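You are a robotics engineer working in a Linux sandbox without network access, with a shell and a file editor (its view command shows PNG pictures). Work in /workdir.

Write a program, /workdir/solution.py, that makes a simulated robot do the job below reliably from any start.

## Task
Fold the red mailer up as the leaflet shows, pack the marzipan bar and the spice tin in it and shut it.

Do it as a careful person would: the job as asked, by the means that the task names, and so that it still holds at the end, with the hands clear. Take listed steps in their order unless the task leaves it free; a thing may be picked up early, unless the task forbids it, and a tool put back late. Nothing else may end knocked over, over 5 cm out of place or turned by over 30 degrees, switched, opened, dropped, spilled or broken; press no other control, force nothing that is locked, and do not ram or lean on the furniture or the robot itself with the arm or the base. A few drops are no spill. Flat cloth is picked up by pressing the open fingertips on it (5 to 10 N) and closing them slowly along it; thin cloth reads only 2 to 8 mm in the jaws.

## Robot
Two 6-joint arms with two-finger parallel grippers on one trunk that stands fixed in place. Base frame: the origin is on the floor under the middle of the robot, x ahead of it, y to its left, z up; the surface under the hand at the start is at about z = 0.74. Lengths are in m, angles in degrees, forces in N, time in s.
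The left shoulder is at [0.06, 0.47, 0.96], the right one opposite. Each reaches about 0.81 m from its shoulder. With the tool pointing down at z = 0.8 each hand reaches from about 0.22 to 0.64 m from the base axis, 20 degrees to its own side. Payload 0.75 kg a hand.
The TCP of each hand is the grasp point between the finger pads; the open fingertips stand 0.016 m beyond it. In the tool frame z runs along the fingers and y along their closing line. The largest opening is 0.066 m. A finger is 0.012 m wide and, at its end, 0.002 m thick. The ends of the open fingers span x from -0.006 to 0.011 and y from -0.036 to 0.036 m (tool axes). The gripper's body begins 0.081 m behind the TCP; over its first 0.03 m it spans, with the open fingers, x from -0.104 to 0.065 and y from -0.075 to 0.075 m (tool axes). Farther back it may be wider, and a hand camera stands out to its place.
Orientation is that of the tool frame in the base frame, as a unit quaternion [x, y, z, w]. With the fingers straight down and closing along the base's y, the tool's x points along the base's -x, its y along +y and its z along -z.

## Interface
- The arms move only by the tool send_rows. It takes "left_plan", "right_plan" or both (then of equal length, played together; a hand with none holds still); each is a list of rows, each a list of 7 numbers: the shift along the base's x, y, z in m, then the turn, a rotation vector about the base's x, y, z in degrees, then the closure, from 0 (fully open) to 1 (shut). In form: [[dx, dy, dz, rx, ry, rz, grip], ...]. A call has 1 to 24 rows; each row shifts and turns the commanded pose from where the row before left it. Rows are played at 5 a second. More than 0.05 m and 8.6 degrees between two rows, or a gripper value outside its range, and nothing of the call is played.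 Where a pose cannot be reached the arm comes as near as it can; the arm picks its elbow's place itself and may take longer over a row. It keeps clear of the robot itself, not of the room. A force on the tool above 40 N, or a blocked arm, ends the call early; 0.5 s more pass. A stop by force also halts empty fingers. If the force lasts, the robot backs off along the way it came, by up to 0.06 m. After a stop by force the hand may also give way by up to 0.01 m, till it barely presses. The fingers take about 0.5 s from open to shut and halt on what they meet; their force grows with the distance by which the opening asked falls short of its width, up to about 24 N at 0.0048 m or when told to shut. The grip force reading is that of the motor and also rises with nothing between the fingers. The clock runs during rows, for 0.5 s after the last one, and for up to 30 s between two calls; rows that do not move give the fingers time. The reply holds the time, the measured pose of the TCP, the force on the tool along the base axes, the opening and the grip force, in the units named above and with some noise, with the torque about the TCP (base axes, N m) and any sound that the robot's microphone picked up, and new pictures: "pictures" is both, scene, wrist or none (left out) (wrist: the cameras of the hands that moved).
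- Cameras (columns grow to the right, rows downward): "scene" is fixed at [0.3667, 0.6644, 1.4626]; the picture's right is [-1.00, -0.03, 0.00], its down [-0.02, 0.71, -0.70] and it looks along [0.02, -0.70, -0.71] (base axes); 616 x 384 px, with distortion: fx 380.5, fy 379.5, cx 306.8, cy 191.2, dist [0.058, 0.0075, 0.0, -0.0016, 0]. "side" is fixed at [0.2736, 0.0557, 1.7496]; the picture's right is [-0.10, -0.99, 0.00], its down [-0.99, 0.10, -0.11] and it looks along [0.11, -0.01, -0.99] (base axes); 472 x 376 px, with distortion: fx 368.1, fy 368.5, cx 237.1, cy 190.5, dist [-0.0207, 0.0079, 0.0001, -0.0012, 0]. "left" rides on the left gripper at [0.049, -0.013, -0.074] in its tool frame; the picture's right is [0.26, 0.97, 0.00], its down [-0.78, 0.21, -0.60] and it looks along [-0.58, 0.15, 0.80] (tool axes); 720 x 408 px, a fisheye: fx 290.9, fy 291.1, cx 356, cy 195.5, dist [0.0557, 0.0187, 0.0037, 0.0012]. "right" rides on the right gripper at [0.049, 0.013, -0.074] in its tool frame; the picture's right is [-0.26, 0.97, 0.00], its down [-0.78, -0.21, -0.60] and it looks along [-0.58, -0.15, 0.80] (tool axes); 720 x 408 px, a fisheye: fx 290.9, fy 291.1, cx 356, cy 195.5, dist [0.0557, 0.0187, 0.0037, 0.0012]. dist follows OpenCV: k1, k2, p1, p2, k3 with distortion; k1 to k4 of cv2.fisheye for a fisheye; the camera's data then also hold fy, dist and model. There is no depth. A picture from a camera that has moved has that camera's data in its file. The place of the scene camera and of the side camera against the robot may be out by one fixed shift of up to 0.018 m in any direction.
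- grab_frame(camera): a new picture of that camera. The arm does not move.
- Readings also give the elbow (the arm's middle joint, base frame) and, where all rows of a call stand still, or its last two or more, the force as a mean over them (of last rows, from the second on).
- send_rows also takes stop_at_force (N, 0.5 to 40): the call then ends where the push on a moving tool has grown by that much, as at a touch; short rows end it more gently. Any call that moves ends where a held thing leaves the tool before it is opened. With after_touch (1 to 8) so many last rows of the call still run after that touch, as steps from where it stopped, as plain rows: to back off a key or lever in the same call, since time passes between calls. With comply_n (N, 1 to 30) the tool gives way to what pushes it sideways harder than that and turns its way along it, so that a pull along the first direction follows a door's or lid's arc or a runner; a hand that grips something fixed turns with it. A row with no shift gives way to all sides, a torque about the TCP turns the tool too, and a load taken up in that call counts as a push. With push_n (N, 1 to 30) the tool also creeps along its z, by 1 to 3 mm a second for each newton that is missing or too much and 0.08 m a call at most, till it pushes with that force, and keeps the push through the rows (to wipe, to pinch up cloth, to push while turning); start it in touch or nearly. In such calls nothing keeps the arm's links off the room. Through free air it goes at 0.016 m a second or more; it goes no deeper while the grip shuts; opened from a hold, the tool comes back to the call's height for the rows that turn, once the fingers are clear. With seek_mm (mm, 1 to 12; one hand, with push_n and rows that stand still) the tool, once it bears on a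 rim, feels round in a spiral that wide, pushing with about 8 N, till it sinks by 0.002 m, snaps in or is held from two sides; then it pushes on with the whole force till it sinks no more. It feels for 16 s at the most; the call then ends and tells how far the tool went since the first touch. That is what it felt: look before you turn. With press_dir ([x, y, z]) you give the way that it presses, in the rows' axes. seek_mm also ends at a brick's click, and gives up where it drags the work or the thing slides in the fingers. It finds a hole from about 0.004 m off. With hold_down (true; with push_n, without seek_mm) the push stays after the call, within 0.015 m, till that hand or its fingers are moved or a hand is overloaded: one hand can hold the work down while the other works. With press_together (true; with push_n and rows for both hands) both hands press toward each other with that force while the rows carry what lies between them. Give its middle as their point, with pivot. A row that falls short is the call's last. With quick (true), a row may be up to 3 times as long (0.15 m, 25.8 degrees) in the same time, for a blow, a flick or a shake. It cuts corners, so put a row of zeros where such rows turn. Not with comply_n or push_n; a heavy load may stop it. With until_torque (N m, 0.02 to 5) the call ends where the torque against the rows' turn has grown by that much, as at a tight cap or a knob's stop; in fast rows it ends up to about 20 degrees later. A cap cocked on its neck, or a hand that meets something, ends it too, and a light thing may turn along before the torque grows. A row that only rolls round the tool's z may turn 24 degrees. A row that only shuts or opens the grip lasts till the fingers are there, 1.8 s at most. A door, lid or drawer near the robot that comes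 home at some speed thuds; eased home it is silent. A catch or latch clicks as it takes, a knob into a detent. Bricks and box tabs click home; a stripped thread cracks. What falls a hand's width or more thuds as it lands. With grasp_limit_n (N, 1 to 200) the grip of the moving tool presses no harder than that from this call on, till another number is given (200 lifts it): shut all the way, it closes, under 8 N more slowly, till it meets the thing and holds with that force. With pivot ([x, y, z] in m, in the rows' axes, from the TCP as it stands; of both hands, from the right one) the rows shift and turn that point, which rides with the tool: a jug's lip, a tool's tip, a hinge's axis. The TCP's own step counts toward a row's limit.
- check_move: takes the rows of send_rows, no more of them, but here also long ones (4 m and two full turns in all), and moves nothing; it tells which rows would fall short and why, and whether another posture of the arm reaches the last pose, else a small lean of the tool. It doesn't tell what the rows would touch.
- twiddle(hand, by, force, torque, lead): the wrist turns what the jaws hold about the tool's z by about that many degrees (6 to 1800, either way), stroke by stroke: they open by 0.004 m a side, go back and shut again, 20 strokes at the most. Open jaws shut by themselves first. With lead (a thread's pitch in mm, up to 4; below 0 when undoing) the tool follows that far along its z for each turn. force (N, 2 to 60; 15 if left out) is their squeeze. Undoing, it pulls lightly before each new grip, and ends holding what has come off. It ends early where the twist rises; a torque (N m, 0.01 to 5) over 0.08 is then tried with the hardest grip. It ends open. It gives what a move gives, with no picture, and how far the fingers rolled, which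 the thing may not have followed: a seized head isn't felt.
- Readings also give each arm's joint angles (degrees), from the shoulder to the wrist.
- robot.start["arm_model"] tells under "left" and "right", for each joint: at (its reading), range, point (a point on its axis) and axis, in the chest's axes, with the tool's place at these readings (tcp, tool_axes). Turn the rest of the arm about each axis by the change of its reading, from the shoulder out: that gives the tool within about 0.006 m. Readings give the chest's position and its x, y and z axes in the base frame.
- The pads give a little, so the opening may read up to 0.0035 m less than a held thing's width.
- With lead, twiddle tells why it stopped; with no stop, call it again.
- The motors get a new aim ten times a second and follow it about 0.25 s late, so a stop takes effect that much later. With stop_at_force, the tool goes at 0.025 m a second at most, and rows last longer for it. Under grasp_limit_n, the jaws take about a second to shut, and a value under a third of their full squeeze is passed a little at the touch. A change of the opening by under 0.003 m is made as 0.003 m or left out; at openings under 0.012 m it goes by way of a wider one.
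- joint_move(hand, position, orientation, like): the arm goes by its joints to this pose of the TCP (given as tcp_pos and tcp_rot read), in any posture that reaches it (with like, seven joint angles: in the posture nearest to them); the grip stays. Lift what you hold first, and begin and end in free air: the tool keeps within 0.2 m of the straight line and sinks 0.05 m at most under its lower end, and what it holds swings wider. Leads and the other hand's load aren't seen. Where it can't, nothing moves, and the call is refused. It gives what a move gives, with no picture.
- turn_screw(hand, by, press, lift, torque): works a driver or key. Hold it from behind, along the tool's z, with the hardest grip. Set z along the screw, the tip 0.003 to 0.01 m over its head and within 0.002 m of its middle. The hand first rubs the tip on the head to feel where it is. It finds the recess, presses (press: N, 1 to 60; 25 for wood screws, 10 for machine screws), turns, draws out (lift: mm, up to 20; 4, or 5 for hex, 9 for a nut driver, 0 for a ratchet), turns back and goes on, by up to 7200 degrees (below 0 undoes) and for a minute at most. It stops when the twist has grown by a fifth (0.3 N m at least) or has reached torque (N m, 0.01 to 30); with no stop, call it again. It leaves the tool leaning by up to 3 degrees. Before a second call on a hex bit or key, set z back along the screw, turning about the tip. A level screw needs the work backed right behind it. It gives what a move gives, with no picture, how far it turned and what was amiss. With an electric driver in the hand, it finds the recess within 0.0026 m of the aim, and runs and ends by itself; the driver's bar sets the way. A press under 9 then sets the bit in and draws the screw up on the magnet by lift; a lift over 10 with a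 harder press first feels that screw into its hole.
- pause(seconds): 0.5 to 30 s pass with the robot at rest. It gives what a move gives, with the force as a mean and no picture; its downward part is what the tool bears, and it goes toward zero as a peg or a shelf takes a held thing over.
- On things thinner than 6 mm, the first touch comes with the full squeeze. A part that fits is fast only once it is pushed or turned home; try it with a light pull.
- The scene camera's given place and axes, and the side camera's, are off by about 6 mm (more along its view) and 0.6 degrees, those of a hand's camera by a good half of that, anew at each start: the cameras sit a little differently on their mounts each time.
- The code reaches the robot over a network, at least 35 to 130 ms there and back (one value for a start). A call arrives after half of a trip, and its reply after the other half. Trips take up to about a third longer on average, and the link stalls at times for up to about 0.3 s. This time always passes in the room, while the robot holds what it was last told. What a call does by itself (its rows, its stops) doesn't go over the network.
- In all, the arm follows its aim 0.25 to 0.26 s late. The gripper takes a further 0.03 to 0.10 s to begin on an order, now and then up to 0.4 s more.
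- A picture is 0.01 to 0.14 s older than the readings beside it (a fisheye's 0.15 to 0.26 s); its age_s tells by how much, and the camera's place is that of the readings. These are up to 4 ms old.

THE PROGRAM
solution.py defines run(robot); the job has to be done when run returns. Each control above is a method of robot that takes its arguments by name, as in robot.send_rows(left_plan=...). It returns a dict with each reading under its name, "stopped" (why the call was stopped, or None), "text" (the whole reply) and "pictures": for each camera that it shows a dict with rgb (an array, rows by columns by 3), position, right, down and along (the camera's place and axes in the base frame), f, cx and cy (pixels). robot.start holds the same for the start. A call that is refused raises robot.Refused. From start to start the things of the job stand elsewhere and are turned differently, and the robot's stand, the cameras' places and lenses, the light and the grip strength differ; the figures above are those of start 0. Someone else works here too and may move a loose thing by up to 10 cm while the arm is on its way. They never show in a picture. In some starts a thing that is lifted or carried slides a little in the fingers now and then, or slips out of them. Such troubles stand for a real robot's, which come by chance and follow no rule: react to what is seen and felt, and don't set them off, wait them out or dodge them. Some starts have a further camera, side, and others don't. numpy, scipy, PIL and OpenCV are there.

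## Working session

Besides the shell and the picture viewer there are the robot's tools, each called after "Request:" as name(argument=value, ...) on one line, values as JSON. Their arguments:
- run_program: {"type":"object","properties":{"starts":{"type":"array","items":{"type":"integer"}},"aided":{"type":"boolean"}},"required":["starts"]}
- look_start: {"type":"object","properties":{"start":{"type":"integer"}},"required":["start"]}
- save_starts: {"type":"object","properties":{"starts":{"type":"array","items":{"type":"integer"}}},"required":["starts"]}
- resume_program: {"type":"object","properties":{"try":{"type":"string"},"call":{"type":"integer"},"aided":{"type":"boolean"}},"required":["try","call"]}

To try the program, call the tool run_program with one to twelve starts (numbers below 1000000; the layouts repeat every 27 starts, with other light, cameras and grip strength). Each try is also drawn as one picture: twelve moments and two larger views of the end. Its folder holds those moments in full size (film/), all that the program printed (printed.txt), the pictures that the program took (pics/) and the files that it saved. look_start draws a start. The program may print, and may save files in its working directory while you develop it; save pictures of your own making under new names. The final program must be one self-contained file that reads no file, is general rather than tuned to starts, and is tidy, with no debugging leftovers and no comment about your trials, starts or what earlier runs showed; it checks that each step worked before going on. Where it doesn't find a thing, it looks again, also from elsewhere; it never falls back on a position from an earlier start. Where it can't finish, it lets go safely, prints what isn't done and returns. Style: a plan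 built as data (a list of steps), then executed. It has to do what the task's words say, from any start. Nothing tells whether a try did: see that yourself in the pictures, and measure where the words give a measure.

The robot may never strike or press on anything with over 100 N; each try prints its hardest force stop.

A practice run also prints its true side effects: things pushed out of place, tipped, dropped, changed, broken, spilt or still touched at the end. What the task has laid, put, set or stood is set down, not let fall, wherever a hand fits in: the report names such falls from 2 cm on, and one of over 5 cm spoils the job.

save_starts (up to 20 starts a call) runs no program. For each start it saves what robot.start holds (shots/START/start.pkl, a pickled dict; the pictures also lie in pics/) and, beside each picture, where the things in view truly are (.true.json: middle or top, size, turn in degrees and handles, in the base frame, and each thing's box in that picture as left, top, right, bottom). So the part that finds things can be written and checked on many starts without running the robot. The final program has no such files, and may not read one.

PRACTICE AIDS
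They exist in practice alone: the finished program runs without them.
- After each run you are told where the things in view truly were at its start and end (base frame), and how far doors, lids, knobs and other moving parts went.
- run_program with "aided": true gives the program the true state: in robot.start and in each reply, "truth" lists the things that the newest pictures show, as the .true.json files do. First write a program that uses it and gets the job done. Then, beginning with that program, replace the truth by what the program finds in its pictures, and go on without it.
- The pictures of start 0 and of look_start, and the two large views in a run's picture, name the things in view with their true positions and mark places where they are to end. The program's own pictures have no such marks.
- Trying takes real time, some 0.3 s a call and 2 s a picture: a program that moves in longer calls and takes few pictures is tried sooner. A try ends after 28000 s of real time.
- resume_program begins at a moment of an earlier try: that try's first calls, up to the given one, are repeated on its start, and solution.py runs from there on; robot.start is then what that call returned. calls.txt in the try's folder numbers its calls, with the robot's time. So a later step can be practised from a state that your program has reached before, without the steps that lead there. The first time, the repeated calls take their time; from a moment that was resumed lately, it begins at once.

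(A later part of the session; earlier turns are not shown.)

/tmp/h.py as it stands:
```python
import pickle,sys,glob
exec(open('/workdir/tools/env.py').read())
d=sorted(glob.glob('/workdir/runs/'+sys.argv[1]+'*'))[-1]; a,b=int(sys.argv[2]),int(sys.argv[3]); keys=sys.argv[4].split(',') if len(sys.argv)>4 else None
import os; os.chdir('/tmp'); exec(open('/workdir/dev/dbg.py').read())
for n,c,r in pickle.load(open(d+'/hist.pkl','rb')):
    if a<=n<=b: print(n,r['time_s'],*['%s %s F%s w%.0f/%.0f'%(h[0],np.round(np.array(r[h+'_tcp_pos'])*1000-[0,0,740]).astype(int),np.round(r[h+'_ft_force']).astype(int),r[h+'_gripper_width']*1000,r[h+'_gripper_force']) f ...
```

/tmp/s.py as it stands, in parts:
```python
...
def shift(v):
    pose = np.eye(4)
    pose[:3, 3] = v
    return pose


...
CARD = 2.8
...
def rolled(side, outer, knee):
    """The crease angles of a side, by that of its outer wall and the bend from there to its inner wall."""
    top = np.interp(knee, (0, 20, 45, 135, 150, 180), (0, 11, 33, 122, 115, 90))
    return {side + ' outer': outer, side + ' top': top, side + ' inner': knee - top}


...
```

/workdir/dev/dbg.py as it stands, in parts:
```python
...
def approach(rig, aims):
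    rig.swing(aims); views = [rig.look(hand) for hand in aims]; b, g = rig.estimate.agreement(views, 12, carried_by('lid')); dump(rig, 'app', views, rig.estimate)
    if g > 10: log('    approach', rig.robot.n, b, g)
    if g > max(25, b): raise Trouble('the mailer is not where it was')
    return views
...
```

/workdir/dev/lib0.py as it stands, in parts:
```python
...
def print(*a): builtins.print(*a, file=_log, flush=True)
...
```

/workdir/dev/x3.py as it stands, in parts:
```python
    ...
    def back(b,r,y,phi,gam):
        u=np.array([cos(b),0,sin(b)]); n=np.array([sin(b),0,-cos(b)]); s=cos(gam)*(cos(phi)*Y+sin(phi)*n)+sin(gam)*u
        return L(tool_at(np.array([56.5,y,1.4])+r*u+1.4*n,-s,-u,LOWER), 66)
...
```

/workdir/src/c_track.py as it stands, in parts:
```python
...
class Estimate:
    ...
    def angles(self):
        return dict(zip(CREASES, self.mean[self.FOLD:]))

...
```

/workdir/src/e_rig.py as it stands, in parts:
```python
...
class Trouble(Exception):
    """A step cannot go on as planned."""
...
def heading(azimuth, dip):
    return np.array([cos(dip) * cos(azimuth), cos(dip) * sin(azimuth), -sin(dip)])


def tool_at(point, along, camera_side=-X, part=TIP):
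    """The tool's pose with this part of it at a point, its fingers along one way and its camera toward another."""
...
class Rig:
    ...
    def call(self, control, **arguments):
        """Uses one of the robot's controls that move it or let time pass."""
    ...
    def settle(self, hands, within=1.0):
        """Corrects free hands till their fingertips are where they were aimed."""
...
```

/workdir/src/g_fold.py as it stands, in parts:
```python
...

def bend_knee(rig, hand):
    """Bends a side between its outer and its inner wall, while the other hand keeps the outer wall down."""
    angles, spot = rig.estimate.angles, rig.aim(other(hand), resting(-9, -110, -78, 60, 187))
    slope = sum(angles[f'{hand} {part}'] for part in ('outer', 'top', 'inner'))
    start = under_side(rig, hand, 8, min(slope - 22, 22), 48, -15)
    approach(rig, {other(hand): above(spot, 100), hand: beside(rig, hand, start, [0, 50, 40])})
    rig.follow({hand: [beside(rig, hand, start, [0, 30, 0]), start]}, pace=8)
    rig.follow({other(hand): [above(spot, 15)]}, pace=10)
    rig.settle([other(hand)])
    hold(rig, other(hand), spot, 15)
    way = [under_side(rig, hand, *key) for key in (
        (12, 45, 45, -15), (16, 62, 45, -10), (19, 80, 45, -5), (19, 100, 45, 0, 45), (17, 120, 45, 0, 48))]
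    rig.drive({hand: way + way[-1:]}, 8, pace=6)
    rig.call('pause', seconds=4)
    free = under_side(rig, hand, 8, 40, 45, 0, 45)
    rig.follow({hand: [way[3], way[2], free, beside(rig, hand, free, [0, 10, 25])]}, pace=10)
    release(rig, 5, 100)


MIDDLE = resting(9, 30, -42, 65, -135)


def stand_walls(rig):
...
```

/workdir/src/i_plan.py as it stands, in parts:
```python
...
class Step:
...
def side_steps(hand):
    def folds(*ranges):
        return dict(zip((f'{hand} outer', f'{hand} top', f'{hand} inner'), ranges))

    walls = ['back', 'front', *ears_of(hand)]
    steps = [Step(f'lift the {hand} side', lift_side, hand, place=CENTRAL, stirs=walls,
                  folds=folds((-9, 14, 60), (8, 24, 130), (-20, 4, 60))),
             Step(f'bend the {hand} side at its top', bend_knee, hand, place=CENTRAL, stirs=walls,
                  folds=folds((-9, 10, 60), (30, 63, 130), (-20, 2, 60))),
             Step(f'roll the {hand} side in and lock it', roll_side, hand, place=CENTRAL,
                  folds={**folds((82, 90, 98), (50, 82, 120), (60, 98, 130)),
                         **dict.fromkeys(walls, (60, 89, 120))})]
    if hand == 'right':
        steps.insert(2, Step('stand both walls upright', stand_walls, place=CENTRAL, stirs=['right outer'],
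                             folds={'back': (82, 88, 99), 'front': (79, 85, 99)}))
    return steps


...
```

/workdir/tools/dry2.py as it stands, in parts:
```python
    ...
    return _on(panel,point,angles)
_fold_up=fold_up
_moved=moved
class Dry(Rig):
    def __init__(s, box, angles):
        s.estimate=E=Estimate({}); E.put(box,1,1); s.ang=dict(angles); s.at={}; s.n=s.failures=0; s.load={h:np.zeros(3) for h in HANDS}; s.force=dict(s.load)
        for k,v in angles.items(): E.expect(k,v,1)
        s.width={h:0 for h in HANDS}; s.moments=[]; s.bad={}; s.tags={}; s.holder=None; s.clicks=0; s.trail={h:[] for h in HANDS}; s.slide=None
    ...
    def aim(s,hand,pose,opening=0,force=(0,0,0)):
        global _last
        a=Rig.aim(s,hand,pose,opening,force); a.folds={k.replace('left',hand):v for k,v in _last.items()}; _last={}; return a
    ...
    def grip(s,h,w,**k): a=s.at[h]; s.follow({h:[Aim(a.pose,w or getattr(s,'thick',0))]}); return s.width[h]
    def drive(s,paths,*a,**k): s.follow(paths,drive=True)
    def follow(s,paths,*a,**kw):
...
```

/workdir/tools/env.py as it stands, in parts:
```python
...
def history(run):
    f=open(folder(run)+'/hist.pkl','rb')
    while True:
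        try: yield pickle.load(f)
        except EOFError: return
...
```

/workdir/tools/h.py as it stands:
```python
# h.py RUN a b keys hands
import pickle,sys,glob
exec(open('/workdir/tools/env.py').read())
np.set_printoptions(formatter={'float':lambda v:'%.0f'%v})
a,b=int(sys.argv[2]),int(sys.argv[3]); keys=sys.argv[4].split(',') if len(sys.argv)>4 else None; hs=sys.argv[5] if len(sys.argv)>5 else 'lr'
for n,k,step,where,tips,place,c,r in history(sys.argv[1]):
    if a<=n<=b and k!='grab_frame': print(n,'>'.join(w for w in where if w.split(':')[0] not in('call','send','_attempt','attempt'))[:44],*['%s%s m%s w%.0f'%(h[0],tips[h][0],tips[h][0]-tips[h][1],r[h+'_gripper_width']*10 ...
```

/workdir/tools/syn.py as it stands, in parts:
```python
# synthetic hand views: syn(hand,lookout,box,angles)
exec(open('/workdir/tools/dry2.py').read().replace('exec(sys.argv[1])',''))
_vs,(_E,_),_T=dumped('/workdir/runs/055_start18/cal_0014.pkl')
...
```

```bash
cd /workdir && python3 - <<'EOF'
p='src/g_fold.py'; s=open(p).read()
a=s.index("def bend_knee(rig, hand):"); b=s.index("MIDDLE = resting")
s=s[:a]+'''def bend_knee(rig, hand):
    """Pinches a side's inner wall and bends it over, while the table keeps its outer wall back."""
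    def at(state, opening=0, out=0):
        wall = fold_up(state)['left inner']
        return rig.aim(hand, wall @ tool_at([0, 188, CARD / 2], heading(-78, 0), X) @ shift(-out * Z), opening)

    start = {f'left {part}': rig.estimate.angles[f'{hand} {part}'] for part in ('outer', 'top', 'inner')}
    approach(rig, {hand: at(start, 44, 75)})
    rig.follow({hand: [at(start, 44)]}, pace=10)
    rig.settle([hand])
    rig.grip(hand, 0, grasp_limit_n=200)
    if rig.width[hand] < 0.5:
        raise Trouble('the fingers have not found the inner wall')
    knees = [knee for knee in (40, 60, 80, 100, 115, 128 + 4 * rig.failures) if knee > sum(start.values()) - 10]
    rig.drive({hand: [at(rolled('left', 3, knee)) for knee in knees]}, 5, pace=5)
    rig.call('pause', seconds=6)
    rig.follow({hand: [at(rolled('left', outer, knee)) for outer, knee in ((5, 105), (9, 85), (12, 68))]})
    rig.grip(hand, 40)
    rig.follow({hand: [at(rolled('left', 12, 68), 40, 70)]}, pace=10)


'''+s[b:]
open(p,'w').write(s)
p='src/i_plan.py'; s=open(p).read()
s=s.replace("folds=folds((-9, 10, 60), (30, 63, 130), (-20, 2, 60))","folds=folds((-9, 12, 60), (42, 63, 130), (-20, 4, 60))")
open(p,'w').write(s)
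p='tools/dry2.py'; s=open(p).read()
s=s.replace("_fold_up=fold_up\n","""_fold_up=fold_up
def fold_up(angles):
    global _last
    if sys._getframe(1).f_code.co_name=='at' and len(angles)<8: _last=dict(angles)
    return _fold_up(angles)
""").replace("def bend_knee_placeholder","")
open(p,'w').write(s)
EOF
python3 tools/dry2.py "
for h,A,B in (('right',LIFTR,KNEER),('left',LIFTL,KNEEL)):
  for box in ((413,0,0),(424,-14 if h=='left' else 14,-4),(402,0,4)): r=dry(bend_knee,(h,),box,A,B,thick=3)
r=dry(bend_knee,('left',),CENTRAL,LIFTL,KNEEL,thick=3,show=(2,4,7,10),az=175,el=12)
print([backward('left',m[2]['left'].pose).round() for m in r.moments[1:11:2]])"
grep -h "fold_tuck" -c runs/057_start25/log.txt; python3 tools/h.py 057_25 700 791 tuck r | grep "fold_tuck" | cut -c1-120 | sed -n 3,6p; python3 - <<'EOF'
exec(open('/workdir/tools/env.py').read())
for run in ('057_25','057_29','057_24'):
    print([round(r['right_gripper_width']*1000,1) for n,k,step,where,tips,place,c,r in history(run) if 'tuck' in step and r['right_gripper_width']<.02])
EOF
```

```text
bend_knee['right'] (413, 0, 0): r:roll6 -177..-177 @7 | r:base/Rfrea -0..-0 @10
bend_knee['right'] (424, 14, -4): r:roll6 173..173 @6 | r:base/Rfrea -0..-0 @10
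bend_knee['right'] (402, 0, 4): r:roll6 -168..176 @7 | r:base/Rfrea -0..-0 @10
bend_knee['left'] (413, 0, 0): l:roll6 177..177 @7 | l:base/Lfrea 1..1 @10 | l:rail/front -1..-1 @10
bend_knee['left'] (424, -14, -4): l:roll6 -167..178 @6-7 | l:base/Lfrea 1..1 @10 | l:rail/front -1..-1 @10
bend_knee['left'] (402, 0, 4): l:roll6 171..171 @7 | l:base/Lfrea 1..1 @10 | l:rail/front -1..-1 @10
bend_knee['left'] (413, 0, 0): l:roll6 177..177 @7 | l:base/Lfrea 1..1 @10 | l:rail/front -1..-1 @10
[array([-15.0, 30.0, 121.0, -92.0, 40.0, -120.0]), array([-24.0, 42.0, 113.0, -105.0, 37.0, -112.0]), array([-33.0, 38.0, 106.0, -57.0, 18.0, -164.0]), array([-50.0, 50.0, 78.0, 21.0, 57.0, 119.0]), array([-57.0, 70.0, 47.0, 32.0, 92.0, 120.0])]
0
735 fold_tuck:1591>hold:1130>press_down:1952>pre r[63 -74 254] m[-1 3 2] w60 (411,5,741 y2 t0) tuck=-0.5
736 fold_tuck:1592>follow:968 r[61 -57 204] m[-1 -0 3] w60 (411,5,741 y2 t0) tuck=-0.5
737 fold_tuck:1593>settle:1057 r[62 -57 201] m[-0 0 0] w60 (411,5,741 y2 t0) tuck=-0.5
738 fold_tuck:1594>grip:1063 r[62 -57 201] m[-0 0 0] w2 (411,5,741 y2 t0) tuck=-0.5
[1.8, 1.8, 1.8, 1.8]
[1.8, 1.8, 1.8, 1.8]
[1.9, 1.9, 1.9, 1.9]
```

View /workdir/out/a.png

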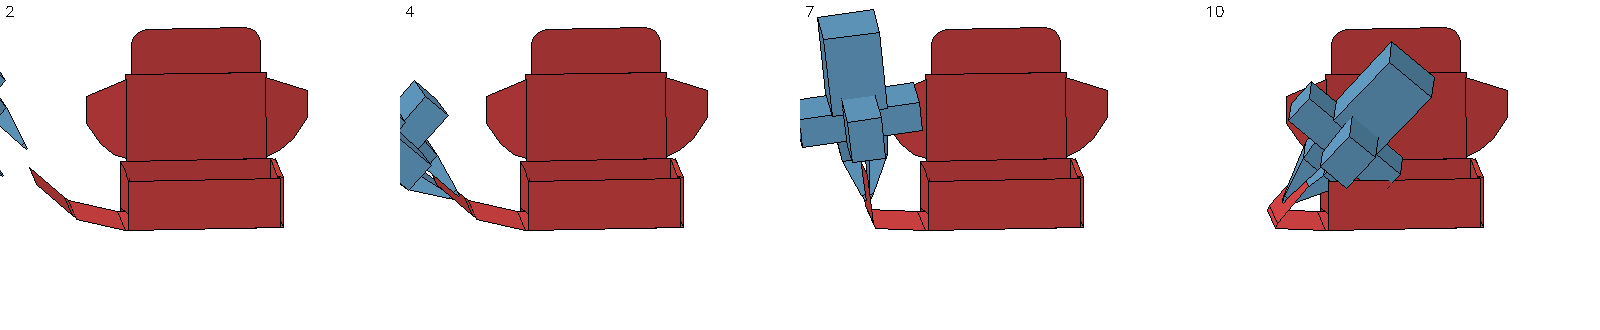

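```bash
cd /workdir && ls && wc -l src/*.py
```

```text
__pycache__
backup
dev
out
pics
runs
shots
solution.py
src
start0
tools
  135 src/a_geom.py
  124 src/b_card.py
  308 src/c_track.py
  193 src/d_find.py
  308 src/e_rig.py
  207 src/f_work.py
  358 src/g_fold.py
  133 src/h_pack.py
  113 src/i_plan.py
 1879 total
```

```bash
cd /workdir && cat src/g_fold.py
```

```text
# ---------------------------------------------------------------- folding

def open_wing(rig, holder_spot):
    """Lifts the flat left wing by a fingertip's friction on its edge till it stays open; gives the table's height."""
    hinge, width = shift([186, 87, 0]), 52.2

    def at(y, z, force=(0, 0, 0)):
        return rig.aim('left', hinge @ stance([0, y, z], -90, 76, below=33), FULL_OPENING, force)

    def arc(angle, radius, push):
        return at(radius * cos(angle), table + radius * sin(angle), -push * heading(90, -angle))

    def tip():
        return apply(inverse(rig.estimate.box @ hinge) @ rig.tool('left'), LOWER)

    views = approach(rig, {'left': at(width + 8, 50), 'right': above(rig.aim('right', holder_spot))})
    rig.estimate.update(views, (8, 5, 4, 3))
    hold(rig, 'right', rig.aim('right', holder_spot), 12)
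    for gap in (3.5, 6.5, 5):
        rig.follow({'left': [at(width + gap + 0.5, 6)]}, pace=10)
        rig.settle(['left'])
        rig.follow({'left': [at(width + gap, 0.5), at(width + gap, 0.5, -3 * Z)]}, pace=3)
        table = tip()[2]
        rig.follow({'left': [at(width, table, (0, -6.5, -1.5))] * 2}, pace=1)
        radius = tip()[1]
        rig.follow({'left': [arc(angle, radius, 6.5) for angle in np.linspace(0, 48, 8)]})
        out, up = tip()[1:] - [0, table]
        angle = np.arctan2(up, out) / RAD
        rig.follow({'left': [arc(angle * 0.7, radius, 3), arc(angle * 0.6, radius + 10, 0)]})
        if np.hypot(out, up) > width - 7:
            return table
        rig.follow({'left': [at(width + 12, 25)]}, pace=10)
    raise Trouble("the finger slips off the wing's edge")


def behind_back(rig, wall, reach, y, turn, rise):
    """The open left hand with its lower finger behind the back wall or the lid, so far from the floor."""
    up, out = heading(0, -wall), heading(0, 90 - wall)
    away = cos(rise) * (cos(turn) * Y + sin(turn) * out) + sin(rise) * up
    return rig.aim('left', tool_at(on('back', [56.5 + reach, y, 0], {'back': wall}), -away, -up, LOWER), FULL_OPENING)


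def raise_back(rig):
    """Gets a finger under the left wing, and with it swings the lid and the back wall up."""
    def low(y, z):
        return rig.aim('left', stance([186, y, table + z], -90, 35, below=33), FULL_OPENING)

    angles, table, spot = rig.estimate.angles, 0.5, resting(-32, 44, -71, 46, -105)
    if angles['back'] < 10 and angles['left wing'] < 18:
        table = open_wing(rig, resting(175, 45, -60, 55, -65))
        rig.follow({'left': [low(149, 12)]})
        shift_hold(rig, rig.aim('right', spot), 17, 25)
    else:
        approach(rig, {'left': low(170, 40), 'right': above(rig.aim('right', spot))})
        hold(rig, 'right', rig.aim('right', spot), 17)
    rig.follow({'left': [low(149, 8), low(143, 4)]})
    rig.settle(['left'])
    rig.drive({'left': [low(128, 3.5)]}, 4, pace=3)
    way = [behind_back(rig, *key) for key in (
        (3, 125, 112, -35, 0), (8, 110, 84, -32, 0), (20, 88, 80, -25, 5), (45, 80, 80, -10, 12), (70, 78, 80, 3, 18),
        (90, 72, 80, 14, 20), (109, 68, 80, 31, 22))]
    rig.drive({'left': way}, 10, pace=7)
    rig.drive({'left': way[-2:-4:-1]}, 10, pace=10)
    rig.follow({'left': [behind_back(rig, *key) for key in (
        (44, 80, 80, -8, 12), (44, 80, 160, -8, 12), (60, 120, 200, -10, 30))]}, pace=10)
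    lift_off(rig, ['right'], 40)


def fold_back(rig):
    """Folds the back wall far over the floor, so that it springs back to about upright."""
    entry = min(44, rig.estimate.angles['back'] - 6)
    spot = rig.aim('right', resting(-38, -10, -5, 46, 66))
    approach(rig, {'right': moved(spot, 40 * Z), 'left': behind_back(rig, 50, 100, 200, -5, 20)})
    hold(rig, 'right', spot, 17)
    rig.follow({'left': [behind_back(rig, entry, 74, 160, -6, 14), behind_back(rig, entry, 70, 80, -6, 14)]}, pace=10)
    way = [behind_back(rig, *key) for key in (
        (54, 68, 80, -6, 14), (70, 64, 80, 3, 18), (90, 62, 80, 18, 22), (105, 61, 80, 32, 22), (124, 58, 78, 48, 22),
        (135, 56, 76, 60, 20), (143, 55, 76, 66, 15))]
    rig.drive({'left': way[:5]}, 16, pace=7)
    rig.drive({'left': way[3::-1]}, 16, pace=12)
    shift_hold(rig, rig.aim('right', resting(-106, -20, -20, 44, 60)), 14, 12)
    rig.drive({'left': way[1:]}, 8, pace=8)
    overfold(rig, 'left', way[-1], [-4, 0, -9])
    rig.follow({'left': way[4:1:-1]}, pace=12)
    rig.follow({'left': [behind_back(rig, 64, 64, 80, 0, 18), behind_back(rig, 64, 90, 170, 0, 18)]}, pace=10)
    lift_off(rig, ['right'], 40)


def get_under(rig, hand, low, edge, depth, tilt):
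    """The other hand tips the mailer back by its lid while a finger goes under a panel that lies flat.

    low(reach, height) is that finger's aim; the panel ends at the reach of its edge."""
    helper, angles = other(hand), rig.estimate.angles
    give = max(0, angles['back'] - 71) if angles['right outer'] < 60 else 0

    def at_lid(turn, off=0):
        point = on('lid', [195, 25, CARD + off], angles)
        return rig.aim(helper, stance(apply(spin(Y * turn, 57 * X), point), -30, 52, -20))

    turn = tilt + give
    approach(rig, {helper: at_lid(0, 45), hand: low(edge + 20, 35)})
    rig.follow({helper: [at_lid(0, 8), at_lid(0), at_lid(turn / 2), at_lid(turn)],
                hand: [low(edge + 12, 10), low(edge + 8, 4.5)]}, pace=7)
    rig.settle([hand])
    rig.follow({hand: [low(edge - depth * (1 + rig.failures / 4), 3.5)]}, pace=4)
    rig.follow({helper: [at_lid(turn / 2), at_lid(0), at_lid(0, 45)]}, pace=8)
    rig.estimate.expect('back', angles['back'] - give, 3)


def fold_front(rig):
    """Folds the front wall far over the floor with a finger behind it, so that it springs back to about upright."""
    def low(reach, z):
        return rig.aim('right', stance([-56.5 - reach, -18, z], -5, 54, 90, 33), FULL_OPENING)

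    def at(wall, reach, dip=52):
        point = on('front', [-56.5 - reach, -18, 0], {'front': wall})
        return rig.aim('right', stance(point, -5, dip, 90, 22), 44)

    wall, spot = rig.estimate.angles['front'], rig.aim('left', resting(28, 77, -85, 42.5, 120))
    if wall < 25:
        get_under(rig, 'right', low, 60, 22, 11)
        rig.swing({'left': above(spot, 90)})
        hold(rig, 'left', spot, 16)
    else:
        approach(rig, {'left': above(spot, 90), 'right': above(at(wall - 20, 75), 50)})
        hold(rig, 'left', spot, 16)
        rig.follow({'right': [at(wall - 20, 75), at(wall - 20, 50)]})
    way = [at(*key) for key in ((20, 47), (45, 48), (70, 51), (95, 52), (120, 52, 54), (140, 52, 56), (144, 52, 58))
           if key[0] > wall]
    rig.drive({'right': way}, 8, pace=7)
    overfold(rig, 'right', way[-1], [5, 0, -10])
    rig.follow({'right': [at(140, 52, 56), at(120, 52, 54), at(95, 52)]}, pace=12)
    rig.follow({'right': [at(64, 52), moved(at(64, 52), [-20, 0, 50])]}, pace=10)
    release(rig, by=70)


def fold_ear(rig, hand, wall):
    """Folds an ear far in with the shut fingers, so that it springs back to about square."""
    ear, way, angles = f'left {wall} ear', 1 if wall == 'back' else -1, rig.estimate.angles

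    def at(angle, turn, lean=0, dip=42, out=38, up=22, off=1.5):
        point = on(ear, [way * (56.5 + up), 95 + out, -off], {wall: angles[wall] + lean, ear: angle})
        return rig.aim(hand, stance(point, -90 + way * turn, dip, 90))

    angle = min(0, angles[f'{hand} {wall} ear'])
    start = at(angle, angle - 6, out=36, off=32) if wall == 'back' else at(angle, max(angle, -12), out=36, off=24)
    rig.swing({hand: above(start, 60)})
    rig.follow({hand: [start]}, pace=12)
    keys = ((25, -2 - 2 * way, 4), (55, 0, 4), (90, 4, 0), (120, 8, -3), (140, 11, -6), (156, 15, -9), (156, 15, -9))
    rig.drive({hand: [at(*key) for key in keys]}, 8, pace=7)
    rig.call('pause', seconds=6)
    free = at(76, 0, dip=44, up=24)
    rig.follow({hand: [at(*keys[3]), free, beside(rig, hand, free, [0, 30, 40])]}, pace=10)
    rig.estimate.expect(f'{hand} {wall} ear', 96, 5)


def fold_ears(rig, hand):
    spot = rig.aim(other(hand), resting(14, 30, -48, 71, -143))
    approach(rig, {other(hand): above(spot, 90), hand: rig.aim(hand, stance([0, 190, 90], -90, 45, 90))})
    hold(rig, other(hand), spot, 13)
    for wall in ('back', 'front'):
        if rig.estimate.angles[f'{hand} {wall} ear'] < 85:
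            fold_ear(rig, hand, wall)
    release(rig)


def under_side(rig, hand, outer, knee, reach, x, dip=43):
    """The shut fingers under a side's inner wall, so far from its crease."""
    return rig.aim(hand, stance(on('left inner', [x, 168 + reach, -1.5], rolled('left', outer, knee)), -90, dip))


def lift_side(rig, hand):
    """Gets a finger under a flat side and bends it up, so that it stays raised."""
    def low(y, z):
        return rig.aim(hand, stance([-25, y, z], -90, 43))

    get_under(rig, hand, low, 228, 8, 17)
    spot = rig.aim(other(hand), resting(-9, -82, -78, 60, 187))
    rig.swing({other(hand): above(spot, 90)})
    hold(rig, other(hand), spot, 14)
    rig.drive({hand: [under_side(rig, hand, *key) for key in (
        (3, 10, 48, -25), (12, 25, 45, -25), (24, 45, 42, -15), (48, 55, 42, -10))]}, 8, pace=7)
    free = under_side(rig, hand, 12, 16, 46, -15)
    rig.follow({hand: [under_side(rig, hand, 28, 30, 44, -12), free, beside(rig, hand, free, [0, 35, 5]),
                       beside(rig, hand, free, [0, 55, 60])]}, pace=10)
    release(rig, 5, 100)


def bend_knee(rig, hand):
    """Pinches a side's inner wall and bends it over, while the table keeps its outer wall back."""
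    def at(state, opening=0, out=0):
        wall = fold_up(state)['left inner']
        return rig.aim(hand, wall @ tool_at([0, 188, CARD / 2], heading(-78, 0), X) @ shift(-out * Z), opening)

    start = {f'left {part}': rig.estimate.angles[f'{hand} {part}'] for part in ('outer', 'top', 'inner')}
    approach(rig, {hand: at(start, 44, 75)})
    rig.follow({hand: [at(start, 44)]}, pace=10)
    rig.settle([hand])
    rig.grip(hand, 0, grasp_limit_n=200)
    if rig.width[hand] < 0.5:
        raise Trouble('the fingers have not found the inner wall')
    knees = [knee for knee in (40, 60, 80, 100, 115, 128 + 4 * rig.failures) if knee > sum(start.values()) - 10]
    rig.drive({hand: [at(rolled('left', 3, knee)) for knee in knees]}, 5, pace=5)
    rig.call('pause', seconds=6)
    rig.follow({hand: [at(rolled('left', outer, knee)) for outer, knee in ((5, 105), (9, 85), (12, 68))]})
    rig.grip(hand, 40)
    rig.follow({hand: [at(rolled('left', 12, 68), 40, 70)]}, pace=10)


MIDDLE = resting(9, 30, -42, 65, -135)


def stand_walls(rig):
    """Pushes the back and the front wall upright, so that the ears' top edges lie level for the side to roll over."""
    def at_wing(wall):
        point = on('left wing', [190, 112, -1.5], {'back': wall, 'left wing': angles['right wing']})
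        return rig.aim('right', stance(point, -105, 25))

    def at_front(wall):
        return rig.aim('right', stance(on('front', [-108, 55, -1.5], {'front': wall}), -50, 70, -46))

    angles, spot = rig.estimate.angles, rig.aim('left', MIDDLE)
    approach(rig, {'left': above(spot, 90), 'right': rig.aim('right', stance([0, 230, 130], -90, 45))})
    hold(rig, 'left', spot, 14)
    rig.swing({'right': above(at_wing(60), 50)})
    rig.follow({'right': [*map(at_wing, (60, 75, 85, 91, 80)), above(at_wing(75))]}, pace=8)
    rig.estimate.expect('back', 88, 3)
    rig.swing({'right': rig.aim('right', stance([-40, 170, 130], -60, 55, -70))})
    rig.swing({'right': above(at_front(52), 50)})
    rig.follow({'right': [*map(at_front, (52, 75, 85, 95, 75)), above(at_front(70), 60)]})
    release(rig)


def roll_side(rig, hand):
    """Rolls a side up and over the ears between the two fingers of one hand, and locks it."""
    def straddle(outer, knee, up, reach, off=0):
        angles = rolled('left', outer, knee)
        low, high = on('left outer', [-8, 98.3 + up, -off], angles), on('left inner', [-8, 168 + reach, -0.5], angles)
        low[2] = max(low[2], 3)
        across, middle = unit(low - high), (low + high) / 2
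        dip = np.arctan2(across[1], -across[2]) / RAD
        pose = spin(-across * np.interp(dip, (42, 72), (0, 23)), middle) @ stance(middle, -90, dip)
        return rig.aim(hand, pose, min(FULL_OPENING, np.linalg.norm(low - high)))

    spot, start = rig.aim(other(hand), MIDDLE), beside(rig, hand, straddle(26, 110, 60, 43, 16), [0, 72, 0])
    approach(rig, {other(hand): above(spot, 90), hand: above(start)})
    hold(rig, other(hand), spot, 14)
    rig.follow({hand: [start]}, pace=10)
    rig.settle([hand])
    for key in ((26, 110, 60, 43, 16), (38, 106, 54, 42, 2), (60, 88, 55, 43), (80, 72, 55, 44), (89, 68, 55, 44),
                (90, 95, 50, 45), (90, 120, 35, 45), (90, 145, 24, 45), (90, 165, 19, 45)):
        rig.drive({hand: [straddle(*key)]}, 8, pace=6)
    lift_off(rig, [other(hand)], 10)
    rig.follow({other(hand): [beside(rig, other(hand), above(spot, 90), 30 * Y)]}, pace=15)
    lock_side(rig, hand, straddle(90, 180, 18, 45))


def lock_side(rig, hand, pinch):
    """Pinches a rolled side together and pushes it down till its tabs click into the floor."""
    def at(opening, lean=0, inward=0, push=0):
        turn = spin(rig.estimate.box[:3, 0] * lean * (1 if hand == 'left' else -1), apply(pinch.pose, TIP))
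        return moved(beside(rig, hand, Aim(turn @ pinch.pose, opening), [0, -inward, -3]), force=-push * Z)

    clicks = rig.clicks
    for _ in range(3):
        rig.follow({hand: [at(22, 8, 5)] * 2}, pace=3)
        rig.follow({hand: [at(0, 8)] * 3}, grasp_limit_n=200)
        rig.follow({hand: [at(0)] * 2}, pace=3)
        if rig.width[hand] > 12:
            continue
        rig.follow({hand: [at(7)] * 2})
        for push in (6, 11, 16):
            if rig.clicks == clicks:
                rig.follow({hand: [at(7, push=push)] * 3})
        rig.follow({hand: [at(7)] * 2})
        if rig.clicks > clicks:
            break
    rig.grip(hand, 30)
    rig.follow({hand: [above(at(30), 110)]}, pace=12)
    rig.trail = {hand: [] for hand in HANDS}
    if rig.clicks == clicks:
        raise Trouble("the side's tabs have not clicked home")


def fold_wing(rig, hand):
    """Folds a wing of the lid far in with the shut fingers, so that it springs back to about square."""
    def at(wing, lid, azimuth, off=1.5):
        point = on('left wing', [183.7, 127, -off], {'back': back, 'lid': lid, 'left wing': wing})
        return rig.aim(hand, stance(point, azimuth, 14, 90))

    back, spot = rig.estimate.angles['back'], rig.aim(other(hand), resting(-30, -98, -80, 43, 66, RIM - 0.5))
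    start = at(0, -3, -108, 22)
    approach(rig, {other(hand): moved(spot, 60 * Z), hand: moved(above(start), 30 * Z)})
    hold(rig, other(hand), spot, 13)
    rig.follow({hand: [above(start, 50), start]}, pace=12)
    way = [at(*key) for key in ((5, 2, -108), (25, 10, -104), (55, 10, -98), (90, 3, -90), (120, -4, -80),
                                (140, -7, -74), (156, -7, -70), (156, -7, -70))]
    for aim in way:
        rig.drive({hand: [aim]}, 7, pace=7)
    rig.call('pause', seconds=6)
    rig.follow({hand: [way[4], way[3], at(72, 0, -90), above(at(72, 0, -90), 60)]}, pace=10)
    lift_off(rig, [other(hand)], 50)


WALL_TOP = resting(-25, 95, -90, 47, -90, RIM)


def fold_tuck(rig):
    """Pinches the tuck flap and bends it square, so that it springs back to about half of that."""
    def at(tuck, opening, out=0, lid=0):
        flap = fold_up({'back': angles['back'], 'lid': lid, 'tuck': tuck})['tuck']
        return rig.aim('right', flap @ tool_at([256, 57, CARD / 2], -heading(21, 0), -X) @ shift(-out * Z), opening)

    angles, spot = rig.estimate.angles, rig.aim('left', WALL_TOP)
    approach(rig, {'left': moved(spot, 50 * Z), 'right': at(angles['tuck'], 60, 55, angles['lid'])})
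    hold(rig, 'left', spot, 12)
    rig.follow({'right': [at(angles['tuck'], 60, 0, angles['lid'])]}, pace=10)
    rig.settle(['right'])
    rig.grip('right', 0, grasp_limit_n=200)
    rig.follow({'right': [at(tuck, 0) for tuck in (15, 30, 45, 60, 75, 92) if tuck > angles['tuck']]}, pace=5)
    rig.call('pause', seconds=3)
    rig.follow({'right': [at(70, 0), at(48, 0)]})
    rig.grip('right', 50)
    rig.follow({'right': [at(48, 50, 70)]}, pace=10)
    lift_off(rig, ['left'], 50)


def shut_lid(rig):
    """With one finger on the lid and one on the tuck flap, leads the flap in behind the front wall and presses home."""
    def at(lid, tuck, turn=0, opening=None, off=0):
        state = {'back': angles['back'], 'lid': lid, 'tuck': tuck}
        top, front = on('lid', [202.7, 22, 0], state), on('tuck', [264, 22, 0], state)
        across, lean = apply(spin(Y * turn), unit(top - front)), np.interp(lid, (0, 55), (62, 56))
        into = np.cross(across, Y) * -np.sign(across[0])
        opening = opening or np.linalg.norm(top - front)
        pose = tool_at(top - across * opening / 2 - into * (off + 5 * sin(lean)), into * cos(lean) - Y * sin(lean),
                       -Y * cos(lean) - into * sin(lean))
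        return rig.aim('right', pose, min(FULL_OPENING, opening))

    angles, spot = rig.estimate.angles, rig.aim('left', WALL_TOP)
    lid, tuck = angles['lid'], angles['tuck']
    approach(rig, {'left': moved(spot, 50 * Z), 'right': above(at(lid, tuck, 0, FULL_OPENING, 8), 75)})
    hold(rig, 'left', spot, 12)
    rig.follow({'right': [at(lid, tuck, 0, FULL_OPENING, 6)]}, pace=10)
    rig.settle(['right'])
    bent = 116 + 3 * rig.failures
    for key in zip(np.linspace(lid, min(lid + 18, 57), 6)[1:], np.linspace(tuck, bent, 6)[1:]):
        rig.drive({'right': [at(*key)]}, 4, pace=4)
    rig.drive({'right': [at(angle, bent) for angle in (30, 40, 50, 58, 64) if angle > key[0]]}, 3, pace=5)
    rig.drive({'right': [at(69, 113, 6), at(73, 108, 28), at(74, 106, 32, FULL_OPENING)]}, 3, pace=4)
    rig.drive({'right': [at(80, 98, 34, FULL_OPENING), at(90, 90, 36, FULL_OPENING)]}, 8, pace=4)
    shut = rig.aimed('right')
    rig.follow({'right': [moved(shut, force=-8 * Z)] * 2})
    rig.call('pause', seconds=8)
    rig.follow({'right': [shut, moved(shut, 60 * Z)]}, pace=8)
    lift_off(rig, ['left'], 60)
```

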